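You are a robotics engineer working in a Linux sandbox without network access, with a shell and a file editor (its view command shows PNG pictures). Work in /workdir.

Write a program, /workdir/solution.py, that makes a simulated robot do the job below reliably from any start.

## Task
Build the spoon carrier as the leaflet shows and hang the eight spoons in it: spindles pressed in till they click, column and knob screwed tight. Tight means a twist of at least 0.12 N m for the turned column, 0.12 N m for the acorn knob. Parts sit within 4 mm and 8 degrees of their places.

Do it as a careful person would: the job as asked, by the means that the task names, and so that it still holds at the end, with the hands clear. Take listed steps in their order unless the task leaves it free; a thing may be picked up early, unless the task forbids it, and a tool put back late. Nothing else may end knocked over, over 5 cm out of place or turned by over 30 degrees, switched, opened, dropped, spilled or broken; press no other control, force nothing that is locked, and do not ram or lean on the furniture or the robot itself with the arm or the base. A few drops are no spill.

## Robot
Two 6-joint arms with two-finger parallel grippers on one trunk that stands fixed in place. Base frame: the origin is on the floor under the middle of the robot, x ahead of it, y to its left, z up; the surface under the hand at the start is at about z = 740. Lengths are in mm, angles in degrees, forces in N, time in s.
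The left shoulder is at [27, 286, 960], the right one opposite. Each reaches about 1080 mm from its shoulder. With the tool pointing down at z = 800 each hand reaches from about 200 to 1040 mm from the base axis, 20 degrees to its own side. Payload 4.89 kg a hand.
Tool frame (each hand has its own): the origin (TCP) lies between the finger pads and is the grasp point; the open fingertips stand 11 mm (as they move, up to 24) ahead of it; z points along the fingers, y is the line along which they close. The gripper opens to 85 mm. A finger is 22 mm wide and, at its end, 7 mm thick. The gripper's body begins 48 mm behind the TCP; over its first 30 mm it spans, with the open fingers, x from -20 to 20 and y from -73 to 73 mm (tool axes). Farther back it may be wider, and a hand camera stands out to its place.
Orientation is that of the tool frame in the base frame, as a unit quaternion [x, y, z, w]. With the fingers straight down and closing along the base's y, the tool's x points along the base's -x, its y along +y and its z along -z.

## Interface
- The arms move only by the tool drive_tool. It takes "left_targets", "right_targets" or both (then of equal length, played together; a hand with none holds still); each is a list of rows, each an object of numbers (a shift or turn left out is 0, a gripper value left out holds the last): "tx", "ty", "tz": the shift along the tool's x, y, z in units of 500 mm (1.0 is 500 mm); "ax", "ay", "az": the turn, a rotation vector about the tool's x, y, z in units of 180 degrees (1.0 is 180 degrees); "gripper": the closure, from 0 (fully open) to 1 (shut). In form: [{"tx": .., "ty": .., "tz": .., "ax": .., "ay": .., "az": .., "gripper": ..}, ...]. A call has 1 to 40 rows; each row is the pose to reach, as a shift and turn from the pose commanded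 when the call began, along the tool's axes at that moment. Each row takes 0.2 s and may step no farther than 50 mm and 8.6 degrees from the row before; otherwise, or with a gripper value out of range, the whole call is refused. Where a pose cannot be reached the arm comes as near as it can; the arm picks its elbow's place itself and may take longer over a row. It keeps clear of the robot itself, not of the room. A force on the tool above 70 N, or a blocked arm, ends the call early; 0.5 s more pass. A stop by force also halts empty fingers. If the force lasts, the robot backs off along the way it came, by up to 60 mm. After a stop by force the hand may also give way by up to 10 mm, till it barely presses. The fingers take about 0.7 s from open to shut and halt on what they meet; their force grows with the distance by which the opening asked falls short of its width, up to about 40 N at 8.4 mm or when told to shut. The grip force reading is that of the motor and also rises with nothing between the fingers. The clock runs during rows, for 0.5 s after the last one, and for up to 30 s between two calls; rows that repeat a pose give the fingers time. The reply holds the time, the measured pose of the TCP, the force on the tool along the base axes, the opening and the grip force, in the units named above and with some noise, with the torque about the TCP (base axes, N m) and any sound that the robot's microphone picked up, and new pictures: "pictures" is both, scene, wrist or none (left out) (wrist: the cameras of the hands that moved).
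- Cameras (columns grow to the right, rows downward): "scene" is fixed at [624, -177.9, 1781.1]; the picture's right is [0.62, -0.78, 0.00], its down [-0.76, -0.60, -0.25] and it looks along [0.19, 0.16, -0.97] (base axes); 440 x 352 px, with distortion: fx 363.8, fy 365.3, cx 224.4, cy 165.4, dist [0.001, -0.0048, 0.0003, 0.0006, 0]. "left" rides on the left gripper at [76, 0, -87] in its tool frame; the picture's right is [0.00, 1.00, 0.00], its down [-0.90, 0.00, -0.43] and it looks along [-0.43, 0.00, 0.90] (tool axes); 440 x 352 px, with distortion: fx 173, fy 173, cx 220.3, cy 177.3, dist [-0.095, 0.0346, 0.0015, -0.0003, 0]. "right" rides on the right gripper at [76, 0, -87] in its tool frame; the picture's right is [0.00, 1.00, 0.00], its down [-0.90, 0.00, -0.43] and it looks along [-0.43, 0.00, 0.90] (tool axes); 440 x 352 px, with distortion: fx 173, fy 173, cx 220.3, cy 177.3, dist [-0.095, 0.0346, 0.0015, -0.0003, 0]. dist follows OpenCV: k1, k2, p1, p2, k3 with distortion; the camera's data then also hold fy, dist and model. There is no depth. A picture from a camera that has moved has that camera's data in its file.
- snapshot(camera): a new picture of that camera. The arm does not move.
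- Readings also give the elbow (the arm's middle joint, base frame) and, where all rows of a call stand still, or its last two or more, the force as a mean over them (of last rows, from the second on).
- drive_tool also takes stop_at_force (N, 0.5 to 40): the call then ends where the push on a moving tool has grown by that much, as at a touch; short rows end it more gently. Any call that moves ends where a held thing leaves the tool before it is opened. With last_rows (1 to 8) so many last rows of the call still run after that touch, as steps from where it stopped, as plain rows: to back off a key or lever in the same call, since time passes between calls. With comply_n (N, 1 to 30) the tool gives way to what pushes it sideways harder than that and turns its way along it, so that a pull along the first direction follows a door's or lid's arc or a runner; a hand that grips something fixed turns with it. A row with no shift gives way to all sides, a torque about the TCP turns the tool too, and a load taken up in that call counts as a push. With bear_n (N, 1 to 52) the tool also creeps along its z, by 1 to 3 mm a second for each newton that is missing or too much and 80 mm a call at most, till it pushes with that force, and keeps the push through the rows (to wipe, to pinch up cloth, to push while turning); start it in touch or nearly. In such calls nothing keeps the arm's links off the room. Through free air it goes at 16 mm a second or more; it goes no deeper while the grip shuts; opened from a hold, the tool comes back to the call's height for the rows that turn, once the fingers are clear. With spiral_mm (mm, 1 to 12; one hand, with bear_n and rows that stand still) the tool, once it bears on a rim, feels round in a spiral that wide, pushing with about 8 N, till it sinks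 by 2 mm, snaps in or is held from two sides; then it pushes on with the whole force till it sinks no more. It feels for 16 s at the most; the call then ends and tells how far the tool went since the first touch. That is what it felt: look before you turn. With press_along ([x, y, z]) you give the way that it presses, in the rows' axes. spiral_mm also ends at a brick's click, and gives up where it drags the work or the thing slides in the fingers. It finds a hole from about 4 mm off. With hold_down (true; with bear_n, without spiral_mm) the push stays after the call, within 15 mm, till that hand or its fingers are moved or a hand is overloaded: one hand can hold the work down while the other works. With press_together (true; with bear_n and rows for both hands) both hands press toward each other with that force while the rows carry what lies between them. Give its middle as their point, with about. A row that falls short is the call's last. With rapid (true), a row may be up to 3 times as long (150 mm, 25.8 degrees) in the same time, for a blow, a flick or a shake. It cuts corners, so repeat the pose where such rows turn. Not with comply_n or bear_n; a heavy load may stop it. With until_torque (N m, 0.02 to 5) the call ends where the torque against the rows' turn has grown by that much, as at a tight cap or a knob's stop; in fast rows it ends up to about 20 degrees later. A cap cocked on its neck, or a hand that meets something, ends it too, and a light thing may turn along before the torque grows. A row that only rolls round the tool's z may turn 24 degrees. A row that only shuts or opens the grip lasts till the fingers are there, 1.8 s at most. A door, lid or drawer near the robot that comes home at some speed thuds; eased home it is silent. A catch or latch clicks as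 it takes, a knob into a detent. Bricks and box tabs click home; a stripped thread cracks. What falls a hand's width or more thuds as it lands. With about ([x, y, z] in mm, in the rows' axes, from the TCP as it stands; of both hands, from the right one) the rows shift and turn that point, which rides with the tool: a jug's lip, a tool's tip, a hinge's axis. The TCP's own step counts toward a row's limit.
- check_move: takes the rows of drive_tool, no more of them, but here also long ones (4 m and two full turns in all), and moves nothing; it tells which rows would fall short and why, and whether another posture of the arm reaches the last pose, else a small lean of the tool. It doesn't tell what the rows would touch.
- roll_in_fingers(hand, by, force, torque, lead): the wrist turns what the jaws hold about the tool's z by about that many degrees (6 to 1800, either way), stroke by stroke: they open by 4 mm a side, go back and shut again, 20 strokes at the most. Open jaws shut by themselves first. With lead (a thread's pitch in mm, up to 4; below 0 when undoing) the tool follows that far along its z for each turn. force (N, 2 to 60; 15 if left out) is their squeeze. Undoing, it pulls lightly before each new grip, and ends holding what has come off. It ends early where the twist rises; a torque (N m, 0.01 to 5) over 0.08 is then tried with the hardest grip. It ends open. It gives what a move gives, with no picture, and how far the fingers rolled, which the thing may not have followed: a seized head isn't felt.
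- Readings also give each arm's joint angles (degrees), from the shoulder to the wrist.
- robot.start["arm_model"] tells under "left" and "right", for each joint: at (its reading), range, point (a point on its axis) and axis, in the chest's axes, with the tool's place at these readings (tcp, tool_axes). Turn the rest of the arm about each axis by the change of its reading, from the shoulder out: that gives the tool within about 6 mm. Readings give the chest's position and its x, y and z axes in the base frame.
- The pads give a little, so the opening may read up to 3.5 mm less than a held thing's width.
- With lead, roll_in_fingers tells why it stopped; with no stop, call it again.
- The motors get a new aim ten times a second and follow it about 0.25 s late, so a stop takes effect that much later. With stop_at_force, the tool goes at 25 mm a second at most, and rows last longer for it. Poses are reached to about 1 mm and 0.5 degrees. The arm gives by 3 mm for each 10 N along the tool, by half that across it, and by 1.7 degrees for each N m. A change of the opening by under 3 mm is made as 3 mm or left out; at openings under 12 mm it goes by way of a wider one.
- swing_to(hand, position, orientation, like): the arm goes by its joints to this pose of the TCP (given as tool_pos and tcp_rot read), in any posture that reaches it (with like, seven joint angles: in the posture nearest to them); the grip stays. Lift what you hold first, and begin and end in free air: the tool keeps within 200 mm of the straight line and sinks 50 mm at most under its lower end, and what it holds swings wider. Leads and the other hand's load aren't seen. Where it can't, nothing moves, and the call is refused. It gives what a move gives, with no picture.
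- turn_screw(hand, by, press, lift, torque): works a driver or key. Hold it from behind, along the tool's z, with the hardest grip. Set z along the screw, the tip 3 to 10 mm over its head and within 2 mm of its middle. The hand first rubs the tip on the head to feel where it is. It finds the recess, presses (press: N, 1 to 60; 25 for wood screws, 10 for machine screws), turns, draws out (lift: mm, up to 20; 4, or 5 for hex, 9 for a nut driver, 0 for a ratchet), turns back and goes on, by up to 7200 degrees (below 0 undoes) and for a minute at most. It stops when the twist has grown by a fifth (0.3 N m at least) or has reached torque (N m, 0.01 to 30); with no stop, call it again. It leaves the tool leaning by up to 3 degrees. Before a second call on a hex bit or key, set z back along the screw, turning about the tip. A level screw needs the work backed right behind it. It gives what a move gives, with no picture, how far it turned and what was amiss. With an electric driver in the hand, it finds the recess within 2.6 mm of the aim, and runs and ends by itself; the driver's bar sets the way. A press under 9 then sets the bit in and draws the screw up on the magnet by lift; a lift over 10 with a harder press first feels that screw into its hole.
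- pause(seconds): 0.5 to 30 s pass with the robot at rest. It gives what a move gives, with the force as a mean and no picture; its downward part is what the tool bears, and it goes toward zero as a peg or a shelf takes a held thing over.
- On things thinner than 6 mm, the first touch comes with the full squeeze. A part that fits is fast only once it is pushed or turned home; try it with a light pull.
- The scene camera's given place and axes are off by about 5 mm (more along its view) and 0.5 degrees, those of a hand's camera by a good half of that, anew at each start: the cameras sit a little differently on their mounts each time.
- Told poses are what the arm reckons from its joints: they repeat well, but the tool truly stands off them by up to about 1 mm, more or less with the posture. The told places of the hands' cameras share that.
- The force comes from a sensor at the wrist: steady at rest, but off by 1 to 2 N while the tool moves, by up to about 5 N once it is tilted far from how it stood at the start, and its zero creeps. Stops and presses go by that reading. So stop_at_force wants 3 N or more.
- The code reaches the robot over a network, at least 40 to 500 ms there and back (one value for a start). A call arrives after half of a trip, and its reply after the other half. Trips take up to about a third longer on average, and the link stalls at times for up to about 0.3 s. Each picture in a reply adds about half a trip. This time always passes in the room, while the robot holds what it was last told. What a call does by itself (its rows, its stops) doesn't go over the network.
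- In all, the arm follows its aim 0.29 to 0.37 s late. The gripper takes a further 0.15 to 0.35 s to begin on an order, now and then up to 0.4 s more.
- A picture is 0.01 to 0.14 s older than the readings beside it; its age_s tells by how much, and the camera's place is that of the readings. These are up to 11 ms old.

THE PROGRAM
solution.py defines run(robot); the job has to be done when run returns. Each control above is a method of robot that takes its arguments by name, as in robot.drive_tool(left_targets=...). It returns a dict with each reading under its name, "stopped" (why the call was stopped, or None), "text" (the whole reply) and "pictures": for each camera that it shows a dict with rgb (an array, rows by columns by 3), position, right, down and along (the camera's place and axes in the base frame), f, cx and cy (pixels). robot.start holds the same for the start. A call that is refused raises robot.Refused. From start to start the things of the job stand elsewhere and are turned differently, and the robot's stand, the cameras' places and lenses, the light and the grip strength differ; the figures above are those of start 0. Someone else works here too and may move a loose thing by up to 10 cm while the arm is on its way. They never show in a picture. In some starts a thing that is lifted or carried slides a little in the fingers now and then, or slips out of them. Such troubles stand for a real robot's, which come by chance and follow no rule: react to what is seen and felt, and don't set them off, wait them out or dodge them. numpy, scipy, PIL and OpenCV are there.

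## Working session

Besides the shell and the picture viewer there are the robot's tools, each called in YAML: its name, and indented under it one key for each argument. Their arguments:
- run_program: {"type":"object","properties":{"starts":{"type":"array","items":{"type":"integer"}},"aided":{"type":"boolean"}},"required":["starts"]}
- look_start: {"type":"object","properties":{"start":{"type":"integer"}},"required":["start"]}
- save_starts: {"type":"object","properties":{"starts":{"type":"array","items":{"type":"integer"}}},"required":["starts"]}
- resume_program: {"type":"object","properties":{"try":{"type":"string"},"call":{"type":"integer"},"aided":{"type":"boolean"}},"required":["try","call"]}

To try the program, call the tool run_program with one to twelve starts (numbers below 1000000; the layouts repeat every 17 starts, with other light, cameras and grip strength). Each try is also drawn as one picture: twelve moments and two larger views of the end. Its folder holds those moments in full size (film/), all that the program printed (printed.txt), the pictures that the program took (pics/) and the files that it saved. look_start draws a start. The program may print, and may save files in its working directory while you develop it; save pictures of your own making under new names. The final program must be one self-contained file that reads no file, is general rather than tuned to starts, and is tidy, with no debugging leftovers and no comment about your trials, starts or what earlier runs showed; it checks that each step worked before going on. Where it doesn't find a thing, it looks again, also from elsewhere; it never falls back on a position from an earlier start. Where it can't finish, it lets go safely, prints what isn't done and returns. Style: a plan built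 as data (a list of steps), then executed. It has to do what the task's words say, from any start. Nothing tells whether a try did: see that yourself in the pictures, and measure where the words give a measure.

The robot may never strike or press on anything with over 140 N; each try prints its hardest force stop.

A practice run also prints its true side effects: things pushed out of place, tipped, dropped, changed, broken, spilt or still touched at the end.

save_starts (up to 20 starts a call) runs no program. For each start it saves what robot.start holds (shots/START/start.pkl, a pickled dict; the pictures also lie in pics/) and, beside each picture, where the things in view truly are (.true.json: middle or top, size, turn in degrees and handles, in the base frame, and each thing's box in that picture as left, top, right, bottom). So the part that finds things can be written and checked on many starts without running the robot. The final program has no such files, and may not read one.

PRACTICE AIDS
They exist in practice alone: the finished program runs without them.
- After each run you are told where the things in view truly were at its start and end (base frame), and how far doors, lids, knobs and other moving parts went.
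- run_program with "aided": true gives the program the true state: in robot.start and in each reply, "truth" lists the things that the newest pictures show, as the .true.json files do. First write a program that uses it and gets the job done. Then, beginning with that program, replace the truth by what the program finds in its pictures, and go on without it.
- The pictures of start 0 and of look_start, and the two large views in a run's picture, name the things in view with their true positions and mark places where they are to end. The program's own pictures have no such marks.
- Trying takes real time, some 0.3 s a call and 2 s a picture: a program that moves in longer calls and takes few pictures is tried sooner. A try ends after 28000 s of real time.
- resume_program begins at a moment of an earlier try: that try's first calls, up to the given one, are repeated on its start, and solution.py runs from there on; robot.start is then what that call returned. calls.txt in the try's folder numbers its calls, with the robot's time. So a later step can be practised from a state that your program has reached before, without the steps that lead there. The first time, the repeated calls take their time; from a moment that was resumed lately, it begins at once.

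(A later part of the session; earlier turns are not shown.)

```bash
cd /workdir; cat runs/068_start212/printed.txt | head -80; sed -n 118,142p runs/068_start212/calls.txt | cut -c1-400
```

```text
While trying to set the foot where both hands reach it: the small wheel isn't where it was.
While trying to set the foot where both hands reach it: the knob slipped out of the fingers.
While trying to screw the column tight onto the foot: the left arm was held up on its way.
While trying to screw the column tight onto the foot: drive_tool was refused: row 1 steps farther than a row can; nothing moved.
While trying to screw the column tight onto the foot: drive_tool was refused: row 1 steps farther than a row can; nothing moved.
While trying to screw the column tight onto the foot: the column didn't get tight.
While trying to screw the knob tight: the knob slipped out of the fingers.
The carrier is built and the eight spoons hang in it.
118 251.1 s drive_tool
119 252.6 s drive_tool
120 257.8 s drive_tool
121 259.7 s drive_tool
122 260.8 s drive_tool
123 261.9 s drive_tool
124 264.0 s drive_tool
125 265.8 s drive_tool
126 266.9 s drive_tool
127 268.2 s drive_tool
128 269.4 s drive_tool
129 270.7 s drive_tool
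130 271.6 s drive_tool
131 272.6 s drive_tool
132 274.7 s drive_tool
133 276.2 s drive_tool
134 279.7 s drive_tool
135 281.4 s drive_tool
136 281.4 s snapshot
137 285.1 s drive_tool
138 285.2 s snapshot
139 287.9 s drive_tool
140 288.0 s snapshot
141 292.9 s drive_tool
142 296.1 s drive_tool
```

```bash
cd /workdir; cat src/b_robot.py; cat src/g_arm.py
```

```text
# ---------------------------------------------------------------- the robot's build

CAMERA = np.array([76.0, 0.0, -87.0])
LINK_RADIUS = 72.0
JOINT_LOW = np.array([-165, -90, 8, -60, 12, -172.0])
JOINT_HIGH = np.array([165, 108, 158, 268, 165, 172.0])


def fingertip(gap):
    """How far the fingertips stand ahead of the TCP."""
    return np.sqrt(57.5 ** 2 - (gap / 2 - 5.5) ** 2) - 33


def corners(xs, ys, zs):
    return np.stack(grid(xs, ys, zs), -1).astype(float)


def finger_pieces(gap):
    """Convex pieces that cover the gripper as its own camera sees it."""
    tip, half = fingertip(gap), gap / 2
    pad = corners([-11, 11], [half, half + 8], [tip, tip - 38])
    heel = corners([-14, 14], [half + 1, half + 22], [tip - 41, tip - 50])
    links = np.r_[heel, corners([-14, 14], [4, 70], [-62])]
    finger = [pad, np.r_[pad[1::2], heel, corners([-8, 8], [half + 12], [tip - 15])], links]
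    return finger + [piece * [1, -1, 1] for piece in finger] + [corners([-20, 20], [-45, 45], [-52, -62])]


def hand_spheres(gap):
    """Spheres (x, y, z, radius) that cover the gripper and its camera."""
    tip, half = fingertip(gap), gap / 2
    finger = [(x, half + 4, tip - back, 4) for x in (-7, 0, 7) for back in (4, 11, 18)]
    finger += [(x, half + 7, tip - back, 7) for x in (-4, 4) for back in (25, 34)]
    finger += [(0, y, z, 14) for y, z in np.linspace((half + 12, tip - 47), (44 + 0.35 * half, -56), 3)]
    finger += [(0, 26, -68, 22), (0, 42 + 0.25 * half, -68, 22)]
    side = finger + [(-42, 8, -93, 17), (-42, 8, -111, 17)]
    body = [(0, 0, -68, 22), (0, 0, -112, 40), (0, 0, -150, 44), (0, 0, -195, 48), (52, 0, -114, 16), (84, 0, -99, 29)]
    return np.r_[side, np.multiply(side, (1, -1, 1, 1)), body]


def shoulder(hand):
    return np.array([60, 420 * HANDS[hand], 960])


@dataclass
class Posture:
    """How an arm stands for a stack of tool poses."""
    possible: np.ndarray
    strain: np.ndarray
    roll: np.ndarray
    links: np.ndarray


def posture(hand, tools):
    side, way = HANDS[hand], tools[..., :3, 2]
    wrist = at(tools) - 242 * way - shoulder(hand)
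    swing = np.radians(bearing(wrist)) + side * np.arcsin(np.minimum(134 / norm(wrist[..., :2]), 1))
    out = np.stack([np.cos(swing), np.sin(swing), 0 * swing], -1)
    across = np.cross(Z, out)
    link = unit(np.cross(way, across))
    knuckle = wrist - 100 * link
    ahead, up = dot(knuckle, out), knuckle[..., 2]
    stretch = np.hypot(ahead, up)
    bend = np.arccos(np.clip((stretch ** 2 - 425 ** 2 - 392 ** 2) / (2 * 425 * 392), -1, 1))
    lift = np.arctan2(ahead, up) - np.arctan2(392 * np.sin(bend), 425 + 392 * np.cos(bend))
    pitch = lift + bend - np.arctan2(dot(link, out), link[..., 2])
    roll = -side * np.arctan2(dot(np.cross(tools[..., :3, 0], link), way), -dot(link, tools[..., :3, 0]))
    angles = np.degrees(np.stack([-side * swing, lift, bend, pitch + np.pi / 2,
                                  np.pi / 2 + side * np.arcsin(dot(way, across).clip(-1, 1)), roll], -1))
    angles[..., 3] = wrap(angles[..., 3] - 104) + 104
    spare = np.minimum(angles - JOINT_LOW, JOINT_HIGH - angles)
    elbow = 425 * (np.sin(lift)[..., None] * out + np.cos(lift)[..., None] * Z)
    forearm = ahead[..., None] * out + up[..., None] * Z
    links = [wrist, knuckle, (wrist + knuckle) / 2, (knuckle + forearm) / 2]
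    links += [forearm + t * (elbow - forearm) for t in (0, 0.15, 0.3, 0.45, 0.6)]
    strain = ((1 - spare / (25, 10, 22, 25, 30, 12)).clip(0) ** 2).sum(-1) * 2
    return Posture((spare > 0).all(-1), strain, angles[..., 5], np.stack(links, -2) + shoulder(hand))


def between(hand, start, end, stride=None, swing=None, shares=None):
    """Poses on the straight way from start to end, rolling the way that the wrist allows."""
    axis = np.cross(start[:3, 2], end[:3, 2])
    tilt = unit(axis) * np.degrees(np.arctan2(norm(axis), start[:3, 2] @ end[:3, 2]))
    twist = bearing((inverse(spin(tilt) @ start) @ end)[:3, 0])
    rolls = posture(hand, np.array([start, end])).roll
    twist += 360 * round((HANDS[hand] * (rolls[0] - rolls[1]) - twist) / 360)
    if shares is None:
        count = max(1, norm(at(end) - at(start)) / stride, np.hypot(norm(tilt), twist) / swing)
        shares = np.linspace(0, 1, int(np.ceil(count)) + 1)[1:]
    poses = turn(tilt, shares) @ start @ turn(Z, shares * twist)
    poses[:, :3, 3] = at(start) + np.outer(shares, at(end) - at(start))
    return poses


# ---------------------------------------------------------------- moving

YIELD = 0.35  # How far the arm gives for each newton.


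class Arm:
    """One arm with its gripper and camera."""

    def __init__(self, robot, name, world):
        self.robot, self.name, self.world = robot, name, world
        self.reply, self.sounds = robot.start, ""
        self.trim, self.table_colour, self.overviews = np.zeros(6), np.full(3, 130.0), []
        self.home = pose((430, 520 * HANDS[name], 1060)) @ DOWN

    def reading(self, name):
        return np.array(self.reply[f"{self.name}_{name}"], float)

    @property
    def pose(self):
        return pose(self.reading("tool_pos"), Rotation.from_quat(self.reading("tcp_rot")).as_matrix())

    @property
    def gap(self):
        return float(self.reading("finger_gap"))

    @property
    def held(self):
        return next((thing for thing in self.world.things if thing.holder is self), None)

    @property
    def clicked(self):
        return "snap" in self.sounds or "click" in self.sounds

    def call(self, control, **arguments):
        """Runs a control and returns why it was stopped, if it was."""
        part, gap = self.held, self.gap
        try:
            self.reply = getattr(self.robot, control)(**arguments)
        except self.robot.Refused as refusal:
            raise Trouble(f"{control} was refused: {refusal}") from None
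        self.sounds += str(self.reply.get("heard") or "")
        if part is not None and (self.gap < 3 or "left the tool" in (self.reply["stopped"] or "")):
            self.world.drop(part)
            self.release(min(gap + 8, 85))  # The fingers may have shut on something else.
            raise Trouble(f"the {part.kind.name} slipped out of the fingers")
        return self.reply["stopped"]

    def drive(self, poses, gap=None, **options):
        for first in range(0, len(poses), 21):
            steps = inverse(self.pose) @ np.array(poses[first:first + 21])
            rows = [dict(zip(("tx", "ty", "tz", "ax", "ay", "az"), map(float, row)))
                    for row in np.c_[at(steps) / 500, rotation_vector(steps) / 180]]
            if gap is not None:
                rows = [dict(row, gripper=1 - gap / 85) for row in rows]
            stopped = self.call("drive_tool", **{f"{self.name}_targets": rows}, **options)
            if stopped:
                return stopped

    def arrive(self, poses, gap=None):
        """Follows poses to their end; if it is held up, it goes back a little."""
        way = np.array([self.pose, *poses])
        free = not self.drive(poses, gap) and norm(self.reading("wrist_force")) < 15
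        if free and norm(at(self.pose) - at(way[-1])) > 3:
            self.drive(between(self.name, self.pose, way[-1], 20, 6))
        if norm(at(self.pose) - at(way[-1])) > (6 if free else 3):
            self.world.bump(at(self.pose))
            reached = norm(at(way) - at(self.pose)).argmin()
            self.drive(between(self.name, self.pose, way[max(reached - 3, 0)], 20, 6))
            raise Trouble(f"the {self.name} arm was held up on its way")

    def line(self, goal, stride=25):
        self.arrive([*between(self.name, self.pose, goal, stride, 6), goal])

    def travel(self, goal, gap=None):
        """Goes through free air; the fingers narrow on the way, but widen only at its end."""
        widen = gap is not None and gap > self.gap + 2
        on_the_way = None if widen else gap
        rows = self.world.route(self.name, self.pose, goal, self.gap if on_the_way is None else gap, self.held)
        self.arrive(rows, on_the_way)
        if widen:
            self.grip(gap)

    def feel(self, poses, force):
        """Follows poses until something is touched; tells whether that happened."""
        return bool(self.drive(poses, stop_at_force=force))

    def lower(self, way, force=4):
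        """Goes straight down till something is touched, by that way at the most."""
        return self.feel(shift(Z, -np.r_[np.arange(0, way, 3), way, way]) @ self.pose, force)

    def bear(self, force, rows, **options):
        """Pushes down with a force and eases off again."""
        if not self.drive([self.pose] * rows, bear_n=force, press_along=(-self.pose[2, :3]).tolist(), **options):
            self.drive([shift(Z, YIELD * force) @ self.pose] * 2)

    def grip(self, gap):
        self.drive([self.pose], gap)

    def back_off(self):
        self.line(self.pose @ shift(Z, -BACK_OFF), 16)

    def release(self, gap):
        self.grip(gap)
        self.back_off()

    def look(self):
        picture = self.robot.snapshot(camera=self.name)["pictures"][self.name]
        return View(picture, self.pose, self.gap, self.trim, self.table_colour)

    def calibrated(self, views):
        """The same views with this camera's colour and mounting, which its first overviews tell."""
        def renewed(views):
            return [View(view.picture, view.tool, view.gap, self.trim, self.table_colour) for view in views]

        if not self.trim.any():
            self.overviews += views
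            self.table_colour = table_colour(np.concatenate([view.colours for view in self.overviews]))
            self.trim = calibrate(renewed(self.overviews))
        return renewed(views)


class Cell:
    """Both arms and what they know; one arm works while the other waits at its home."""

    def __init__(self, robot):
        self.world = World()
        self.arms = {name: Arm(robot, name, self.world) for name in HANDS}
        self.arm = self.arms["left"]

    def use(self, hand):
        for arm in self.arms.values():
            if arm.name != hand and norm(at(arm.pose) - at(arm.home)) > 20:
                arm.travel(arm.home)
        self.arm = self.arms.get(hand, self.arm)
        return self.arm

    def use_nearest(self, thing):
        if self.arm.held is not None:
            return self.arm
        return self.use(min(HANDS, key=lambda h: norm(thing.middle - shoulder(h)) - 60 * (h == self.arm.name)))
```

```bash
cd /workdir; cat src/h_job.py | sed -n 1,330p
```

```text
# ---------------------------------------------------------------- looking

WHOLE_TABLE = np.array([620, 1130, -600, 680])

# For the left hand's camera, mirrored for the right: its place, and the tool's heading and lean.
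OVERVIEWS = [((700, 260, 1090), 0, 8), ((840, 300, 1120), -95, 22), ((850, 150, 1130), -150, 10),
             ((830, 130, 1060), 80, 22)]


def overview(cell):
    """Pictures of the whole table from both hands, from other places each time."""
    views = []
    for hand in sorted(HANDS, key=lambda hand: hand != cell.arm.name):
        arm, side, own = cell.use(hand), HANDS[hand], []
        for place, heading, lean in OVERVIEWS:
            place = np.multiply(place, (1, side, 1)) + RANDOM.uniform((-60, -60, 0), (0, 60, 18)) * bool(arm.overviews)
            tool = pose(place) @ turn(Z, heading * side) @ turn(Y, lean) @ DOWN @ pose(-CAMERA)
            if np.isfinite(cell.world.price(hand, tool[None, None], 85, wanted=20)[0]):
                arm.travel(tool, 85)
                own.append(arm.look())
        views += arm.calibrated(own)
    return views


def survey(cell):
    """Finds all the things on the table."""
    views, things = overview(cell), []
    for kind in (LEAFLET, RACK, BLOCK, SLOTTED, SMALL, FOOT, COLUMN, KNOB):
        T, score = search(kind, views, things, (880, 1220, -400, 400) if kind is LEAFLET else WHOLE_TABLE, kind.rests)
        if score < kind.sure:
            raise Trouble(f"the {kind.name} wasn't found")
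        if kind is BLOCK:
            spindles = [Layer("boxwood", moved(SPINDLE.pieces, *SUPPLY[SPINDLE][1]))]
            T = max(T, T @ turn(Z, 180), key=lambda T: fit(spindles, T, views, (1, 1, 0, 0, 0, 0), T)[1])
        things.append(Thing(kind, T))
    cell.world.front, cell.world.things = front_edge(views, things), things
    for kind, (holder, places, *_) in SUPPLY.items():
        things += [Thing(kind, local, cell.world.one(holder)) for local in places]


def on_top(kind, views, others, area):
    """Fits of a part that lies on top of one of the holders or wheels."""
    for base in others:
        outline = apply(base.pose, base.kind.points)[:, :2]
        low, high = np.maximum(outline.min(0), area[::2]), np.minimum(outline.max(0), area[1::2])
        if base.kind in (BLOCK, RACK, SLOTTED, SMALL) and (high > low + 6).all():
            height = at(base.pose)[2] + base.kind.solids[0][4] - TABLE
            T, score = search(kind, views, [other for other in others if other is not base], np.c_[low, high].ravel(),
                              shift(Z, height) @ kind.rests, [base])
            if distance([base], at(T @ kind.middle) - 10 * Z, 5) < 5:
                yield T, score


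def can_rest(kind, T, others):
    """Tells whether a free fit is credible: not sunk into the table, and askew only with something to lean on."""
    points = apply(T, kind.points)
    stands = upright(T) and upright(kind.rests[0])
    return points[:, 2].min() > TABLE - 7 and not (stands and distance(others, points, 9).min() > 8)


def locate(world, thing, views, area):
    """The best account that the pictures give of a thing: its score, its pose, and its seat if it fell into one."""
    kind = thing.kind
    known = [other for other in world.without(thing) if not other.lost]
    family = [other for other in known if other.root is thing.root]
    others = [other for other in known if other not in family]
    alike = [other for other in others if other.kind.material in (kind.material, "paper")]
    views = [view.without(alike) for view in views]
    rests = kind.rests if thing.holder is None else [shift(Z, at(thing.local)[2])]
    fits = [search(kind, views, others, area, rests, family)]
    loose = kind in ASSEMBLY and thing.holder is None
    if loose and kind in SUPPLY:
        fits += on_top(kind, views, others, area)
    accounts = [(score, T, None) for T, score in fits]
    if loose:
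        guesses = [T for T, _ in fits] + [thing.pose] + (rods(kind, views, area) if kind.slender else [])
        fits = [fit_freely(kind, guess, views, others) for guess in guesses]
        if kind is SPOON:
            fits.append(fit_freely(kind, max(fits, key=lambda f: f[1])[0] @ turn(Z, 180), views, others))
        accounts += [((0.85 if can_rest(kind, T, others) else 0.6) * score - 0.02, T, None) for T, score in fits]
        for seat in world.seats(ASSEMBLY, kind) + (world.seats(SUPPLY, kind) if kind in SUPPLY else []):
            if thing.lost and norm((at(seat.pose) - thing.middle)[:2]) < 60:
                for guess in seat.pose @ turn(Z, [-15, 0, 15] if kind.period == 45 else [0]):
                    T, score = fit(kind.layers, guess, views, (1.5, 1.5, 2, 1.5, 1.5, kind.slack[5]), guess, others)
                    accounts.append((score, T, seat))
    if kind.slender:
        accounts = [(score * min(filled(kind, T, views, others) / 0.75, 1) ** 2, T, seat)
                    for score, T, seat in accounts]
    return max(((score * (world.inland(at(T @ kind.middle)) > 4), T, seat) for score, T, seat in accounts),
               key=lambda account: account[0])


def glance(cell, things):
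    """Looks over the whole table from high up, and takes the things to be where they are best seen."""
    views = overview(cell)
    for thing in things:
        score, T, _ = locate(cell.world, thing, views, WHOLE_TABLE)
        if score >= 0.6 * thing.kind.sure:
            cell.world.update(thing, T)


def find(cell, thing, arm=None):
    """Measures a thing from close by; if it isn't there, looks around it and then over the whole table."""
    world, arm, views = cell.world, arm or cell.use_nearest(thing), []
    wanted = 3 if thing.kind in SUPPLY or thing.lost else 2
    for _ in range(14):
        arm.travel(viewpoint(world, arm.name, arm.pose, thing, views, arm.held), 85 if arm.held is None else None)
        views.append(arm.look())
        if len(views) < wanted:
            continue
        before = thing.middle
        score, T, seat = locate(world, thing, views[-4:], np.repeat(before[:2], 2) + (-140, 140, -140, 140))
        if score >= thing.kind.sure and seat is not None:
            return thing.put(seat.pose if thing.kind in SUPPLY else T, seat.holder)
        if score >= thing.kind.sure:
            world.update(thing, T)
            if norm(thing.middle - before) < 30:
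                thing.lost = False
                return
            views = []
        elif len(views) > 4 and arm.held is None:
            glance(cell, [thing])
            arm, views = cell.use_nearest(thing), []
    thing.lost = True
    raise Trouble(f"the {thing.kind.name} wasn't found")


def confirm(world, thing, view):
    """Tells whether one picture shows a thing about where it was, and corrects its pose."""
    kind = thing.kind
    spoons = [spoon for spoon in world.all(SPOON) if spoon.holder is thing and kind is RACK]
    bowls = [Layer("boxwood", moved([BOWL], *[spoon.local for spoon in spoons]), weight=2)] if spoons else []
    exact = kind in DISCS or bool(bowls)
    slack = np.multiply(kind.slack, (1, 1, 0, 0, 0, 1)).clip(0, 7 if exact else 1.5)
    T, score = fit(kind.layers + bowls, thing.pose, [view], slack, pose(thing.middle), world.without(thing, *spoons))
    if score < 0.8 * kind.sure or norm(at(T @ kind.middle) - thing.middle) > 12:
        thing.lost = True
    elif exact:
        world.update(thing, T)
    return not thing.lost


# ---------------------------------------------------------------- handling

def close_on(arm, part, tool, hold):
    """Brings the open fingers around a part and shuts them; for a thin one that lies, they first feel the ground."""
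    arm.line(tool @ shift(Z, -BACK_OFF + 6))
    if arm.feel(tool @ shift(Z, np.r_[np.linspace(6 - BACK_OFF, 0, 10), 0]), 7) and norm(at(arm.pose) - at(tool)) > 3:
        problem = "the fingers met something on their way to"
    else:
        if part.kind in SUPPLY and abs(part.pose[2, 2]) < 0.1 and arm.lower(3):
            arm.drive([arm.pose @ shift(Z, fingertip(hold.opening) - fingertip(hold.width) - 0.3)] * 2)
        arm.grip(0)
        if abs(arm.gap - hold.width) < 4:
            return
        problem = "the fingers didn't close properly on"
        arm.grip(hold.opening)
    arm.back_off()
    part.failed_grasps.append(hold)
    part.root.lost = True
    part.put(part.pose, lost=True)
    raise Trouble(f"{problem} the {part.kind.name}")


def pick(arm, move):
    part, hold, origin = move.part, move.grasp, seat_of(move.part)
    arm.travel(part.pose @ move.take @ hold.pose @ shift(Z, -BACK_OFF), hold.opening)
    if not confirm(arm.world, part.root, arm.look()):
        raise Trouble(f"the {part.root.kind.name} isn't where it was")
    close_on(arm, part, part.pose @ move.take @ hold.pose, hold)
    local = inverse(arm.pose) @ part.pose @ move.take
    part.local, part.holder = shift(Y, -at(local @ hold.pose)[1]) @ local, arm
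    arm.line(shift(Z, origin.rise) @ arm.pose, 14)


def settle(arm, tool, seat):
    """Lowers the held part by feel till the tool is at a pose; on a rim it pushes first, then feels for the hole."""
    def above():
        return at(arm.pose)[2] - at(tool)[2]

    arm.line(shift(Z, seat.depth + 11) @ tool, 18)
    rim, stops = np.inf, 0
    for _ in range(9):
        touched = arm.lower(max(above(), 0) + 7)
        if not touched or above() < seat.play or arm.held.kind is SPOON:
            return (touched or seat.sink > 0) and above() < seat.play
        rim, stops = above(), stops + 1 if above() > rim - 3 else 1
        if stops == 1:
            arm.bear(8, 6)
        elif stops == 2:
            arm.bear(8, 2, spiral_mm=4)
        else:
            break
    return False


def press(arm, forces):
    """Presses the gripped spindle harder and harder till it clicks."""
    for force in forces:
        if not arm.clicked:
            arm.bear(force, 7)
    return arm.clicked


def place(cell, seat, give, hold):
    """Sets the held part into a seat and lets go; where it doesn't go in, it tries on either side of that spot."""
    arm, world = cell.arm, cell.world
    part = arm.held
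    watch = seat.holder is not None and part.kind in SUPPLY and slant(-(seat.pose @ hold.pose)[:3, 2]) < 45
    offsets = [(0, 0), (0, 0), (3.5, 0), (-3.5, 0)] + [(0, 3.5), (0, -3.5), (7, 0), (-7, 0)] * (part.kind is SPOON)
    for offset in offsets:
        def tool():
            return seat.pose @ give @ pose((*offset, 0)) @ inverse(part.local)

        arm.travel(shift(Z, seat.rise) @ tool())
        if watch and not confirm(world, seat.holder, arm.look()):
            find(cell, seat.holder, arm)
            continue
        arm.line(shift(Z, seat.rise) @ tool())
        arm.sounds = ""
        seated = settle(arm, tool(), seat)
        if seat.in_carrier and part.kind is SPINDLE:
            part.pressed = press(arm, (20, 32, 44) if seated else (20,))
            if seated and not part.pressed:
                part.put(seat.pose, lost=True)
                arm.release(hold.opening)
                raise Trouble("the fingers slid down the spindle before it clicked")
            seated = part.pressed
        if seated and seat.holder is not None:
            part.put(shift(Z, -seat.sink) @ seat.pose, seat.holder)
            return arm.release(hold.opening)
        if seated or not seat.in_carrier and offset == offsets[-1]:
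            if not seated:
                arm.lower(40)
            part.put(part.pose, lost=not seated)
            return arm.release(hold.opening)
        arm.line(shift(Z, seat.rise) @ tool(), 14)
    raise Trouble(f"the {part.kind.name} didn't go into its place")


def drag(cell, part):
    """Pulls a part that the fingers can't get around into the open, under their shut tips."""
    hand, tool, pull = plan_drag(cell.world, part)
    arm = cell.use(hand)
    arm.travel(shift(Z, 6) @ tool @ shift(Z, -BACK_OFF), 0)
    arm.line(shift(Z, 6) @ tool, 14)
    part.lost, part.drags = True, part.drags + 1
    if arm.lower(12):
        start = arm.pose
        arm.feel(pose(np.linspace(0, 1, 20)[:, None] * pull - 2 * Z) @ start, 20)
        part.local = pose((at(arm.pose) - at(start)) * (1, 1, 0)) @ part.local
    arm.line(shift(Z, 8) @ arm.pose)
    arm.back_off()


def grip_in_carrier(cell, part, *holds):
    """Shuts the better placed hand on a mounted part, with room to turn it; returns its arm."""
    world, turns, options = cell.world, part.kind.turns, []
    for hand, hold in itertools.product(HANDS, holds):
        tools = (part.pose @ turns @ hold.pose)[:, None] @ shift(Z, np.linspace(0, -BACK_OFF, 4))
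        turned = (part.pose @ turns @ turn(Z, -15) @ hold.pose)[:, None]
        costs = world.price(hand, np.concatenate([turned, tools], 1), hold.opening, [part], wanted=20)
        costs += hold.cost + 2 * (hand != cell.arm.name) + np.abs(posture(hand, tools[:, 0]).roll) / 50
        options.append((costs.min(), hand, hold, turns[costs.argmin()] @ hold.pose))
    cost, hand, hold, tool = min(options, key=lambda option: option[0])
    if not np.isfinite(cost):
        raise Trouble(f"no hand reaches the {part.kind.name} in the carrier")
    arm = cell.use(hand)
    arm.travel(part.pose @ tool @ shift(Z, -BACK_OFF), hold.opening)
    if not confirm(world, world.carrier(), arm.look()):
        raise Trouble("the carrier isn't where it was")
    close_on(arm, part, part.pose @ tool, hold)
    return arm


def move_carrier(cell, angle=0):
    """Lifts the carrier a little by the part that was screwed on last, and sets it on its site, turned by an angle."""
    world, foot = cell.world, cell.world.one(FOOT)
    part = (world.mounted(KNOB) or world.mounted(COLUMN))[0]
    hold = FROM_ABOVE[part.kind]
    arm = grip_in_carrier(cell, part, hold)
    start = arm.pose
    goal = pose(world.site + 5 * Z) @ turn(Z, angle) @ pose(-at(foot.pose)) @ start
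    arm.drive([shift(Z, 5) @ start] * 2)
    arm.feel([*between(arm.name, arm.pose, goal, 5, 4), goal, goal], 12)
    arm.lower(8)
    T = arm.pose @ inverse(start) @ foot.pose
    foot.put(pose((*at(T)[:2], TABLE)) @ turn(Z, bearing(T[:3, 0])))
    arm.release(hold.opening)
    find(cell, world.carrier())


def keep_site(cell, kind):
    """Before a part goes on, brings the carrier back if it was moved; tells whether it did so."""
    world = cell.world
    # While the knob is missing, the small wheel leaves nothing to lift the carrier by.
    if kind is KNOB or norm(at(world.one(FOOT).pose) - world.site) < 25:
        return False
    (set_foot if kind is COLUMN else move_carrier)(cell)
    return True


def make_way(cell, parts, seats):
    """For when no hand can bring a part to a seat: turns the carrier, or else drags the part into the open."""
    part = parts[0]
    angle = part.kind in SUPPLY and seats[0].in_carrier and plan_turn(cell.world, parts, seats, cell.arm.name)
    if angle:
        move_carrier(cell, angle)
    elif part.holder is None:
        drag(cell, part)
        find(cell, part)
    else:
        raise Trouble(f"no way was found to take a {part.kind.name} to its place")


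def carry(cell, parts, seats):
    """Brings one of the parts to one of the seats; first measures what the working hand hasn't seen yet."""
    world, kind, fresh = cell.world, parts[0].kind, set()
    for _ in range(16):
        if any(seat.in_carrier for seat in seats) and keep_site(cell, kind):
            fresh = set()
        move = plan_move(world, parts, seats, cell.arm.name)
        if move is None:
            make_way(cell, parts, seats)
            fresh = set()
            continue
        arm, part, seat = cell.use(move.hand), move.part, move.seat
        if part.holder is None and arm not in fresh:
```

```bash
cd /workdir; ls -la runs/068_start212 runs/068_start212/film; ls runs/068_start212/pics | head -100
```

```text
runs/068_start212:
total 1648
drwxr-xr-x   4 agent agent    4096 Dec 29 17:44 .
drwxr-xr-x 279 agent agent   12288 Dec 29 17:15 ..
-rw-r--r--   1 agent agent   15048 Jan  1  1970 calls.txt
drwxr-xr-x   2 agent agent    4096 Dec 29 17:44 film
-rw-r--r--   1 agent agent 1542848 Jan  1  1970 film.png
drwxr-xr-x   2 agent agent   12288 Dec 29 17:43 pics
-rw-r--r--   1 agent agent     746 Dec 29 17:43 printed.txt
-rw-r--r--   1 agent agent   87344 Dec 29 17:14 solution.py

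runs/068_start212/film:
total 3004
drwxr-xr-x 2 agent agent   4096 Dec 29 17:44 .
drwxr-xr-x 4 agent agent   4096 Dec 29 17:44 ..
-rw-r--r-- 1 agent agent 286893 Jan  1  1970 00_0s.png
-rw-r--r-- 1 agent agent 249904 Jan  1  1970 01_39s.png
-rw-r--r-- 1 agent agent 248934 Jan  1  1970 02_89s.png
-rw-r--r-- 1 agent agent 248505 Jan  1  1970 03_140s.png
-rw-r--r-- 1 agent agent 248794 Jan  1  1970 04_210s.png
-rw-r--r-- 1 agent agent 250278 Jan  1  1970 05_296s.png
-rw-r--r-- 1 agent agent 244305 Jan  1  1970 06_570s.png
-rw-r--r-- 1 agent agent 249387 Jan  1  1970 07_783s.png
-rw-r--r-- 1 agent agent 250177 Jan  1  1970 08_1018s.png
-rw-r--r-- 1 agent agent 245219 Jan  1  1970 09_1245s.png
-rw-r--r-- 1 agent agent 242564 Jan  1  1970 10_1457s.png
-rw-r--r-- 1 agent agent 277826 Jan  1  1970 11_1622s.png
000_left.json
000_left.png
000_right.json
000_right.png
000_scene.json
000_scene.png
004_left.json
004_left.png
006_left.json
006_left.png
009_left.json
009_left.png
013_left.json
013_left.png
017_right.json
017_right.png
020_right.json
020_right.png
022_right.json
022_right.png
026_right.json
026_right.png
029_right.json
029_right.png
031_right.json
031_right.png
034_right.json
034_right.png
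037_right.json
037_right.png
040_right.json
040_right.png
042_right.json
042_right.png
045_right.json
045_right.png
047_right.json
047_right.png
050_right.json
050_right.png
053_right.json
053_right.png
055_right.json
055_right.png
058_right.json
058_right.png
069_right.json
069_right.png
071_right.json
071_right.png
074_right.json
074_right.png
076_right.json
076_right.png
078_right.json
078_right.png
081_right.json
081_right.png
084_right.json
084_right.png
086_right.json
086_right.png
089_right.json
089_right.png
104_right.json
104_right.png
106_right.json
106_right.png
108_right.json
108_right.png
125_right.json
125_right.png
127_right.json
127_right.png
131_left.json
131_left.png
133_left.json
133_left.png
135_left.json
135_left.png
138_left.json
138_left.png
141_left.json
141_left.png
167_left.json
167_left.png
169_left.json
169_left.png
171_left.json
171_left.png
175_left.json
175_left.png
178_right.json
178_right.png
180_right.json
180_right.png
182_right.json
182_right.png
186_right.json
186_right.png
```

```bash
cd /workdir; cat src/h_job.py | sed -n 330,540p
```

```text
        if part.holder is None and arm not in fresh:
            find(cell, part, arm)
            if seat.holder is not None:
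                find(cell, world.carrier() if seat.in_carrier else seat.holder, cell.use(move.hand))
            fresh.add(arm)
        elif part.holder is not None and arm not in part.holder.seen_by:
            find(cell, part.holder, arm)
            part.holder.seen_by.add(arm)
        else:
            pick(arm, move)
            place(cell, seat, move.give, move.grasp)
            if seat in seats:
                return
            parts, fresh = [part], set()
    raise Trouble(f"the {kind.name} didn't get to its place")


def mount(cell, kind, count=1):
    """Sees to it that so many parts of a kind sit in the carrier; a stray one goes first if a hand can take it."""
    world = cell.world
    while len(world.mounted(kind)) < count:
        seats = world.seats(ASSEMBLY, kind)
        stock = [part for part in world.all(kind) if part.holder is not None and part not in world.mounted(kind)]
        choices = [[part] for part in world.all(kind) if part.holder is None] + [stock] * bool(stock)
        ready = (parts for parts in choices if len(choices) == 1 or plan_move(world, parts, seats, cell.arm.name))
        carry(cell, next(ready, choices[0]), seats)


# ---------------------------------------------------------------- the steps of the job

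LEAD = 1.25  # The pitch of both threads.
SNUG, TIGHT, FIRM = 0.14, 0.17, 0.21  # In N m; the task asks for 0.12.


def set_foot(cell):
    """Clears a site that both hands reach and sets the foot there."""
    world, foot = cell.world, cell.world.one(FOOT)
    world.site = choose_site(world)
    for part, near in in_the_way(world, world.site).items():
        if near:
            carry(cell, [part], resting_places(world, part))
    if norm(at(foot.pose) - world.site) > 6:
        carry(cell, [foot], [Seat(None, pose(world.site))])
    # The slots are to lie on either side of the one heading that the wrist can't roll to.
    hand = min(HANDS, key=lambda hand: norm(world.one(RACK).middle - shoulder(hand)))
    roll = posture(hand, pose(world.site + 160 * Z) @ DOWN).roll
    foot.put(pose((*at(foot.pose)[:2], TABLE)) @ turn(Z, 22.5 - HANDS[hand] * roll))


def stand_knob(cell):
    """Stands the knob up near the site while the carrier isn't in the way, so that it can be taken from above."""
    knob = cell.world.one(KNOB)
    if upright(knob.pose):
        find(cell, knob)
    if not upright(knob.pose):
        carry(cell, [knob], free_spots(cell.world, knob, pose(), 12))


def run_down(arm, part, seated):
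    """Spins the gripped part down its thread till it stops, or is well past where it should."""
    for _ in range(6):
        to_go = (at(part.local) - at(seated))[2] / LEAD * 360
        stopped = arm.call("roll_in_fingers", hand=arm.name, by=float(np.clip(to_go + 90, 180, 720)), lead=LEAD,
                           torque=SNUG, force=25)
        part.local = shift(Z, -arm.reply["fingers rolled"] / 360 * LEAD) @ part.local
        if stopped or to_go < 0:
            return


def twist(arm, part):
    """Bears down, so that the foot can't spin, and turns slowly; tells whether the torque rose far enough."""
    arm.grip(0)
    axis, before = pose(at(part.pose)), arm.reading("ft_torque")[2]
    turns = axis @ turn(Z, -0.8 * np.arange(-2, 19).clip(0)) @ inverse(axis)
    stopped = arm.drive(turns @ shift(Z, -4) @ arm.pose, until_torque=FIRM)
    if stopped:
        return "torque grew" in stopped
    torque = arm.reading("ft_torque")[2] - before
    arm.drive([shift(Z, 3) @ arm.pose] * 2)
    return torque > TIGHT


def screw_on(cell, kind, turns):
    """Stands the column or the knob on its thread and screws it tight."""
    mount(cell, kind)
    part, hold = cell.world.one(kind), FROM_ABOVE[kind]
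    seated = ASSEMBLY[kind][1][0] @ shift(Z, -turns * LEAD)
    arm = grip_in_carrier(cell, part, hold)
    run_down(arm, part, seated)
    if kind is COLUMN:
        arm.release(hold.opening)
        hold = BY_THE_BELLY
        arm = grip_in_carrier(cell, part, hold)
    tight = twist(arm, part)
    arm.release(hold.opening)
    if not tight:
        raise Trouble(f"the {kind.name} didn't get tight")
    part.local = seated


def press_in(cell, count):
    """Mounts so many spindles; one that stands in its hole without a click gets more force than any of them takes."""
    mount(cell, SPINDLE, count)
    for part in cell.world.mounted(SPINDLE):
        if not part.pressed:
            arm = grip_in_carrier(cell, part, *BY_THE_PIN)
            arm.sounds = ""
            press(arm, (20, 35, 50))
            part.pressed = True
            arm.release(BY_THE_PIN[0].opening)


def clear_hands(cell):
    cell.use(None)


def set_down(cell):
    """Puts the held part in a place where it can wait."""
    world, arm, part = cell.world, cell.arm, cell.arm.held
    hold = Grasp(inverse(part.local), arm.gap, min(arm.gap + 13, 85))
    seats = resting_places(world, part)
    costs, turns = handling(world, part.kind, seats, [part], [hold], [arm.name])
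    if not np.isfinite(costs.min()):
        raise Trouble(f"there is nowhere to set down the {part.kind.name}")
    place(cell, seats[costs.argmin()], part.kind.turns[turns.flat[costs.argmin()]], hold)


def recover(cell):
    """After a mishap: sets down what is held and looks for what isn't where it was; after a bump, first from afar."""
    world = cell.world
    if cell.arm.held is not None:
        set_down(cell)
    if world.bumped:
        glance(cell, [world.carrier() if thing.kind is FOOT else thing for thing in world.things
                      if thing.lost and thing.kind not in SUPPLY])
        world.bumped = False
    for thing in world.things:
        if thing.lost and (thing.kind is FOOT or thing.kind in SUPPLY):
            find(cell, world.carrier())
        if thing.lost:
            find(cell, thing)


def lower_and_open(cell):
    arm = cell.arm
    arm.lower(at(arm.pose)[2] - TABLE - 10)
    arm.held.put(arm.held.pose)
    arm.release(min(arm.gap + 16, 85))


def let_go(cell):
    """Sets down what is still held, or else lowers it till it touches, and takes both hands away."""
    for action in (set_down, lower_and_open, clear_hands):
        try:
            if cell.arm.held is not None or action is clear_hands:
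                action(cell)
        except MISHAPS as trouble:
            print(f"While letting go: {trouble}.")


@dataclass
class Step:
    name: str
    action: object
    arguments: tuple = ()


PLAN = [
    Step("find the parts", survey),
    Step("set the foot where both hands reach it", set_foot),
    Step("stand the knob ready", stand_knob),
    Step("screw the column tight onto the foot", screw_on, (COLUMN, 4.0)),
    Step("slide the slotted wheel onto the column", mount, (SLOTTED,)),
    *[Step(f"press in spindle {n}", press_in, (n,)) for n in range(1, 9)],
    Step("set the small wheel onto the spindles", mount, (SMALL,)),
    Step("screw the knob tight", screw_on, (KNOB, 6.4)),
    *[Step(f"hang spoon {n}", mount, (SPOON, n)) for n in range(1, 9)],
    Step("take the hands away", clear_hands),
]
ATTEMPTS = 10


def attempt(cell, step):
    """Carries out a step, again after a mishap; tells whether it was done."""
    for _ in range(ATTEMPTS):
        try:
            recover(cell)
            step.action(cell, *step.arguments)
            return True
        except MISHAPS as trouble:
            print(f"While trying to {step.name}: {trouble}.")
    return False


def run(robot):
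    cell = Cell(robot)
    for index, step in enumerate(PLAN):
        if not attempt(cell, step):
            let_go(cell)
            print("Not done: " + "; ".join(step.name for step in PLAN[index:-1]) + ".")
            return
    print("The carrier is built and the eight spoons hang in it.")
```

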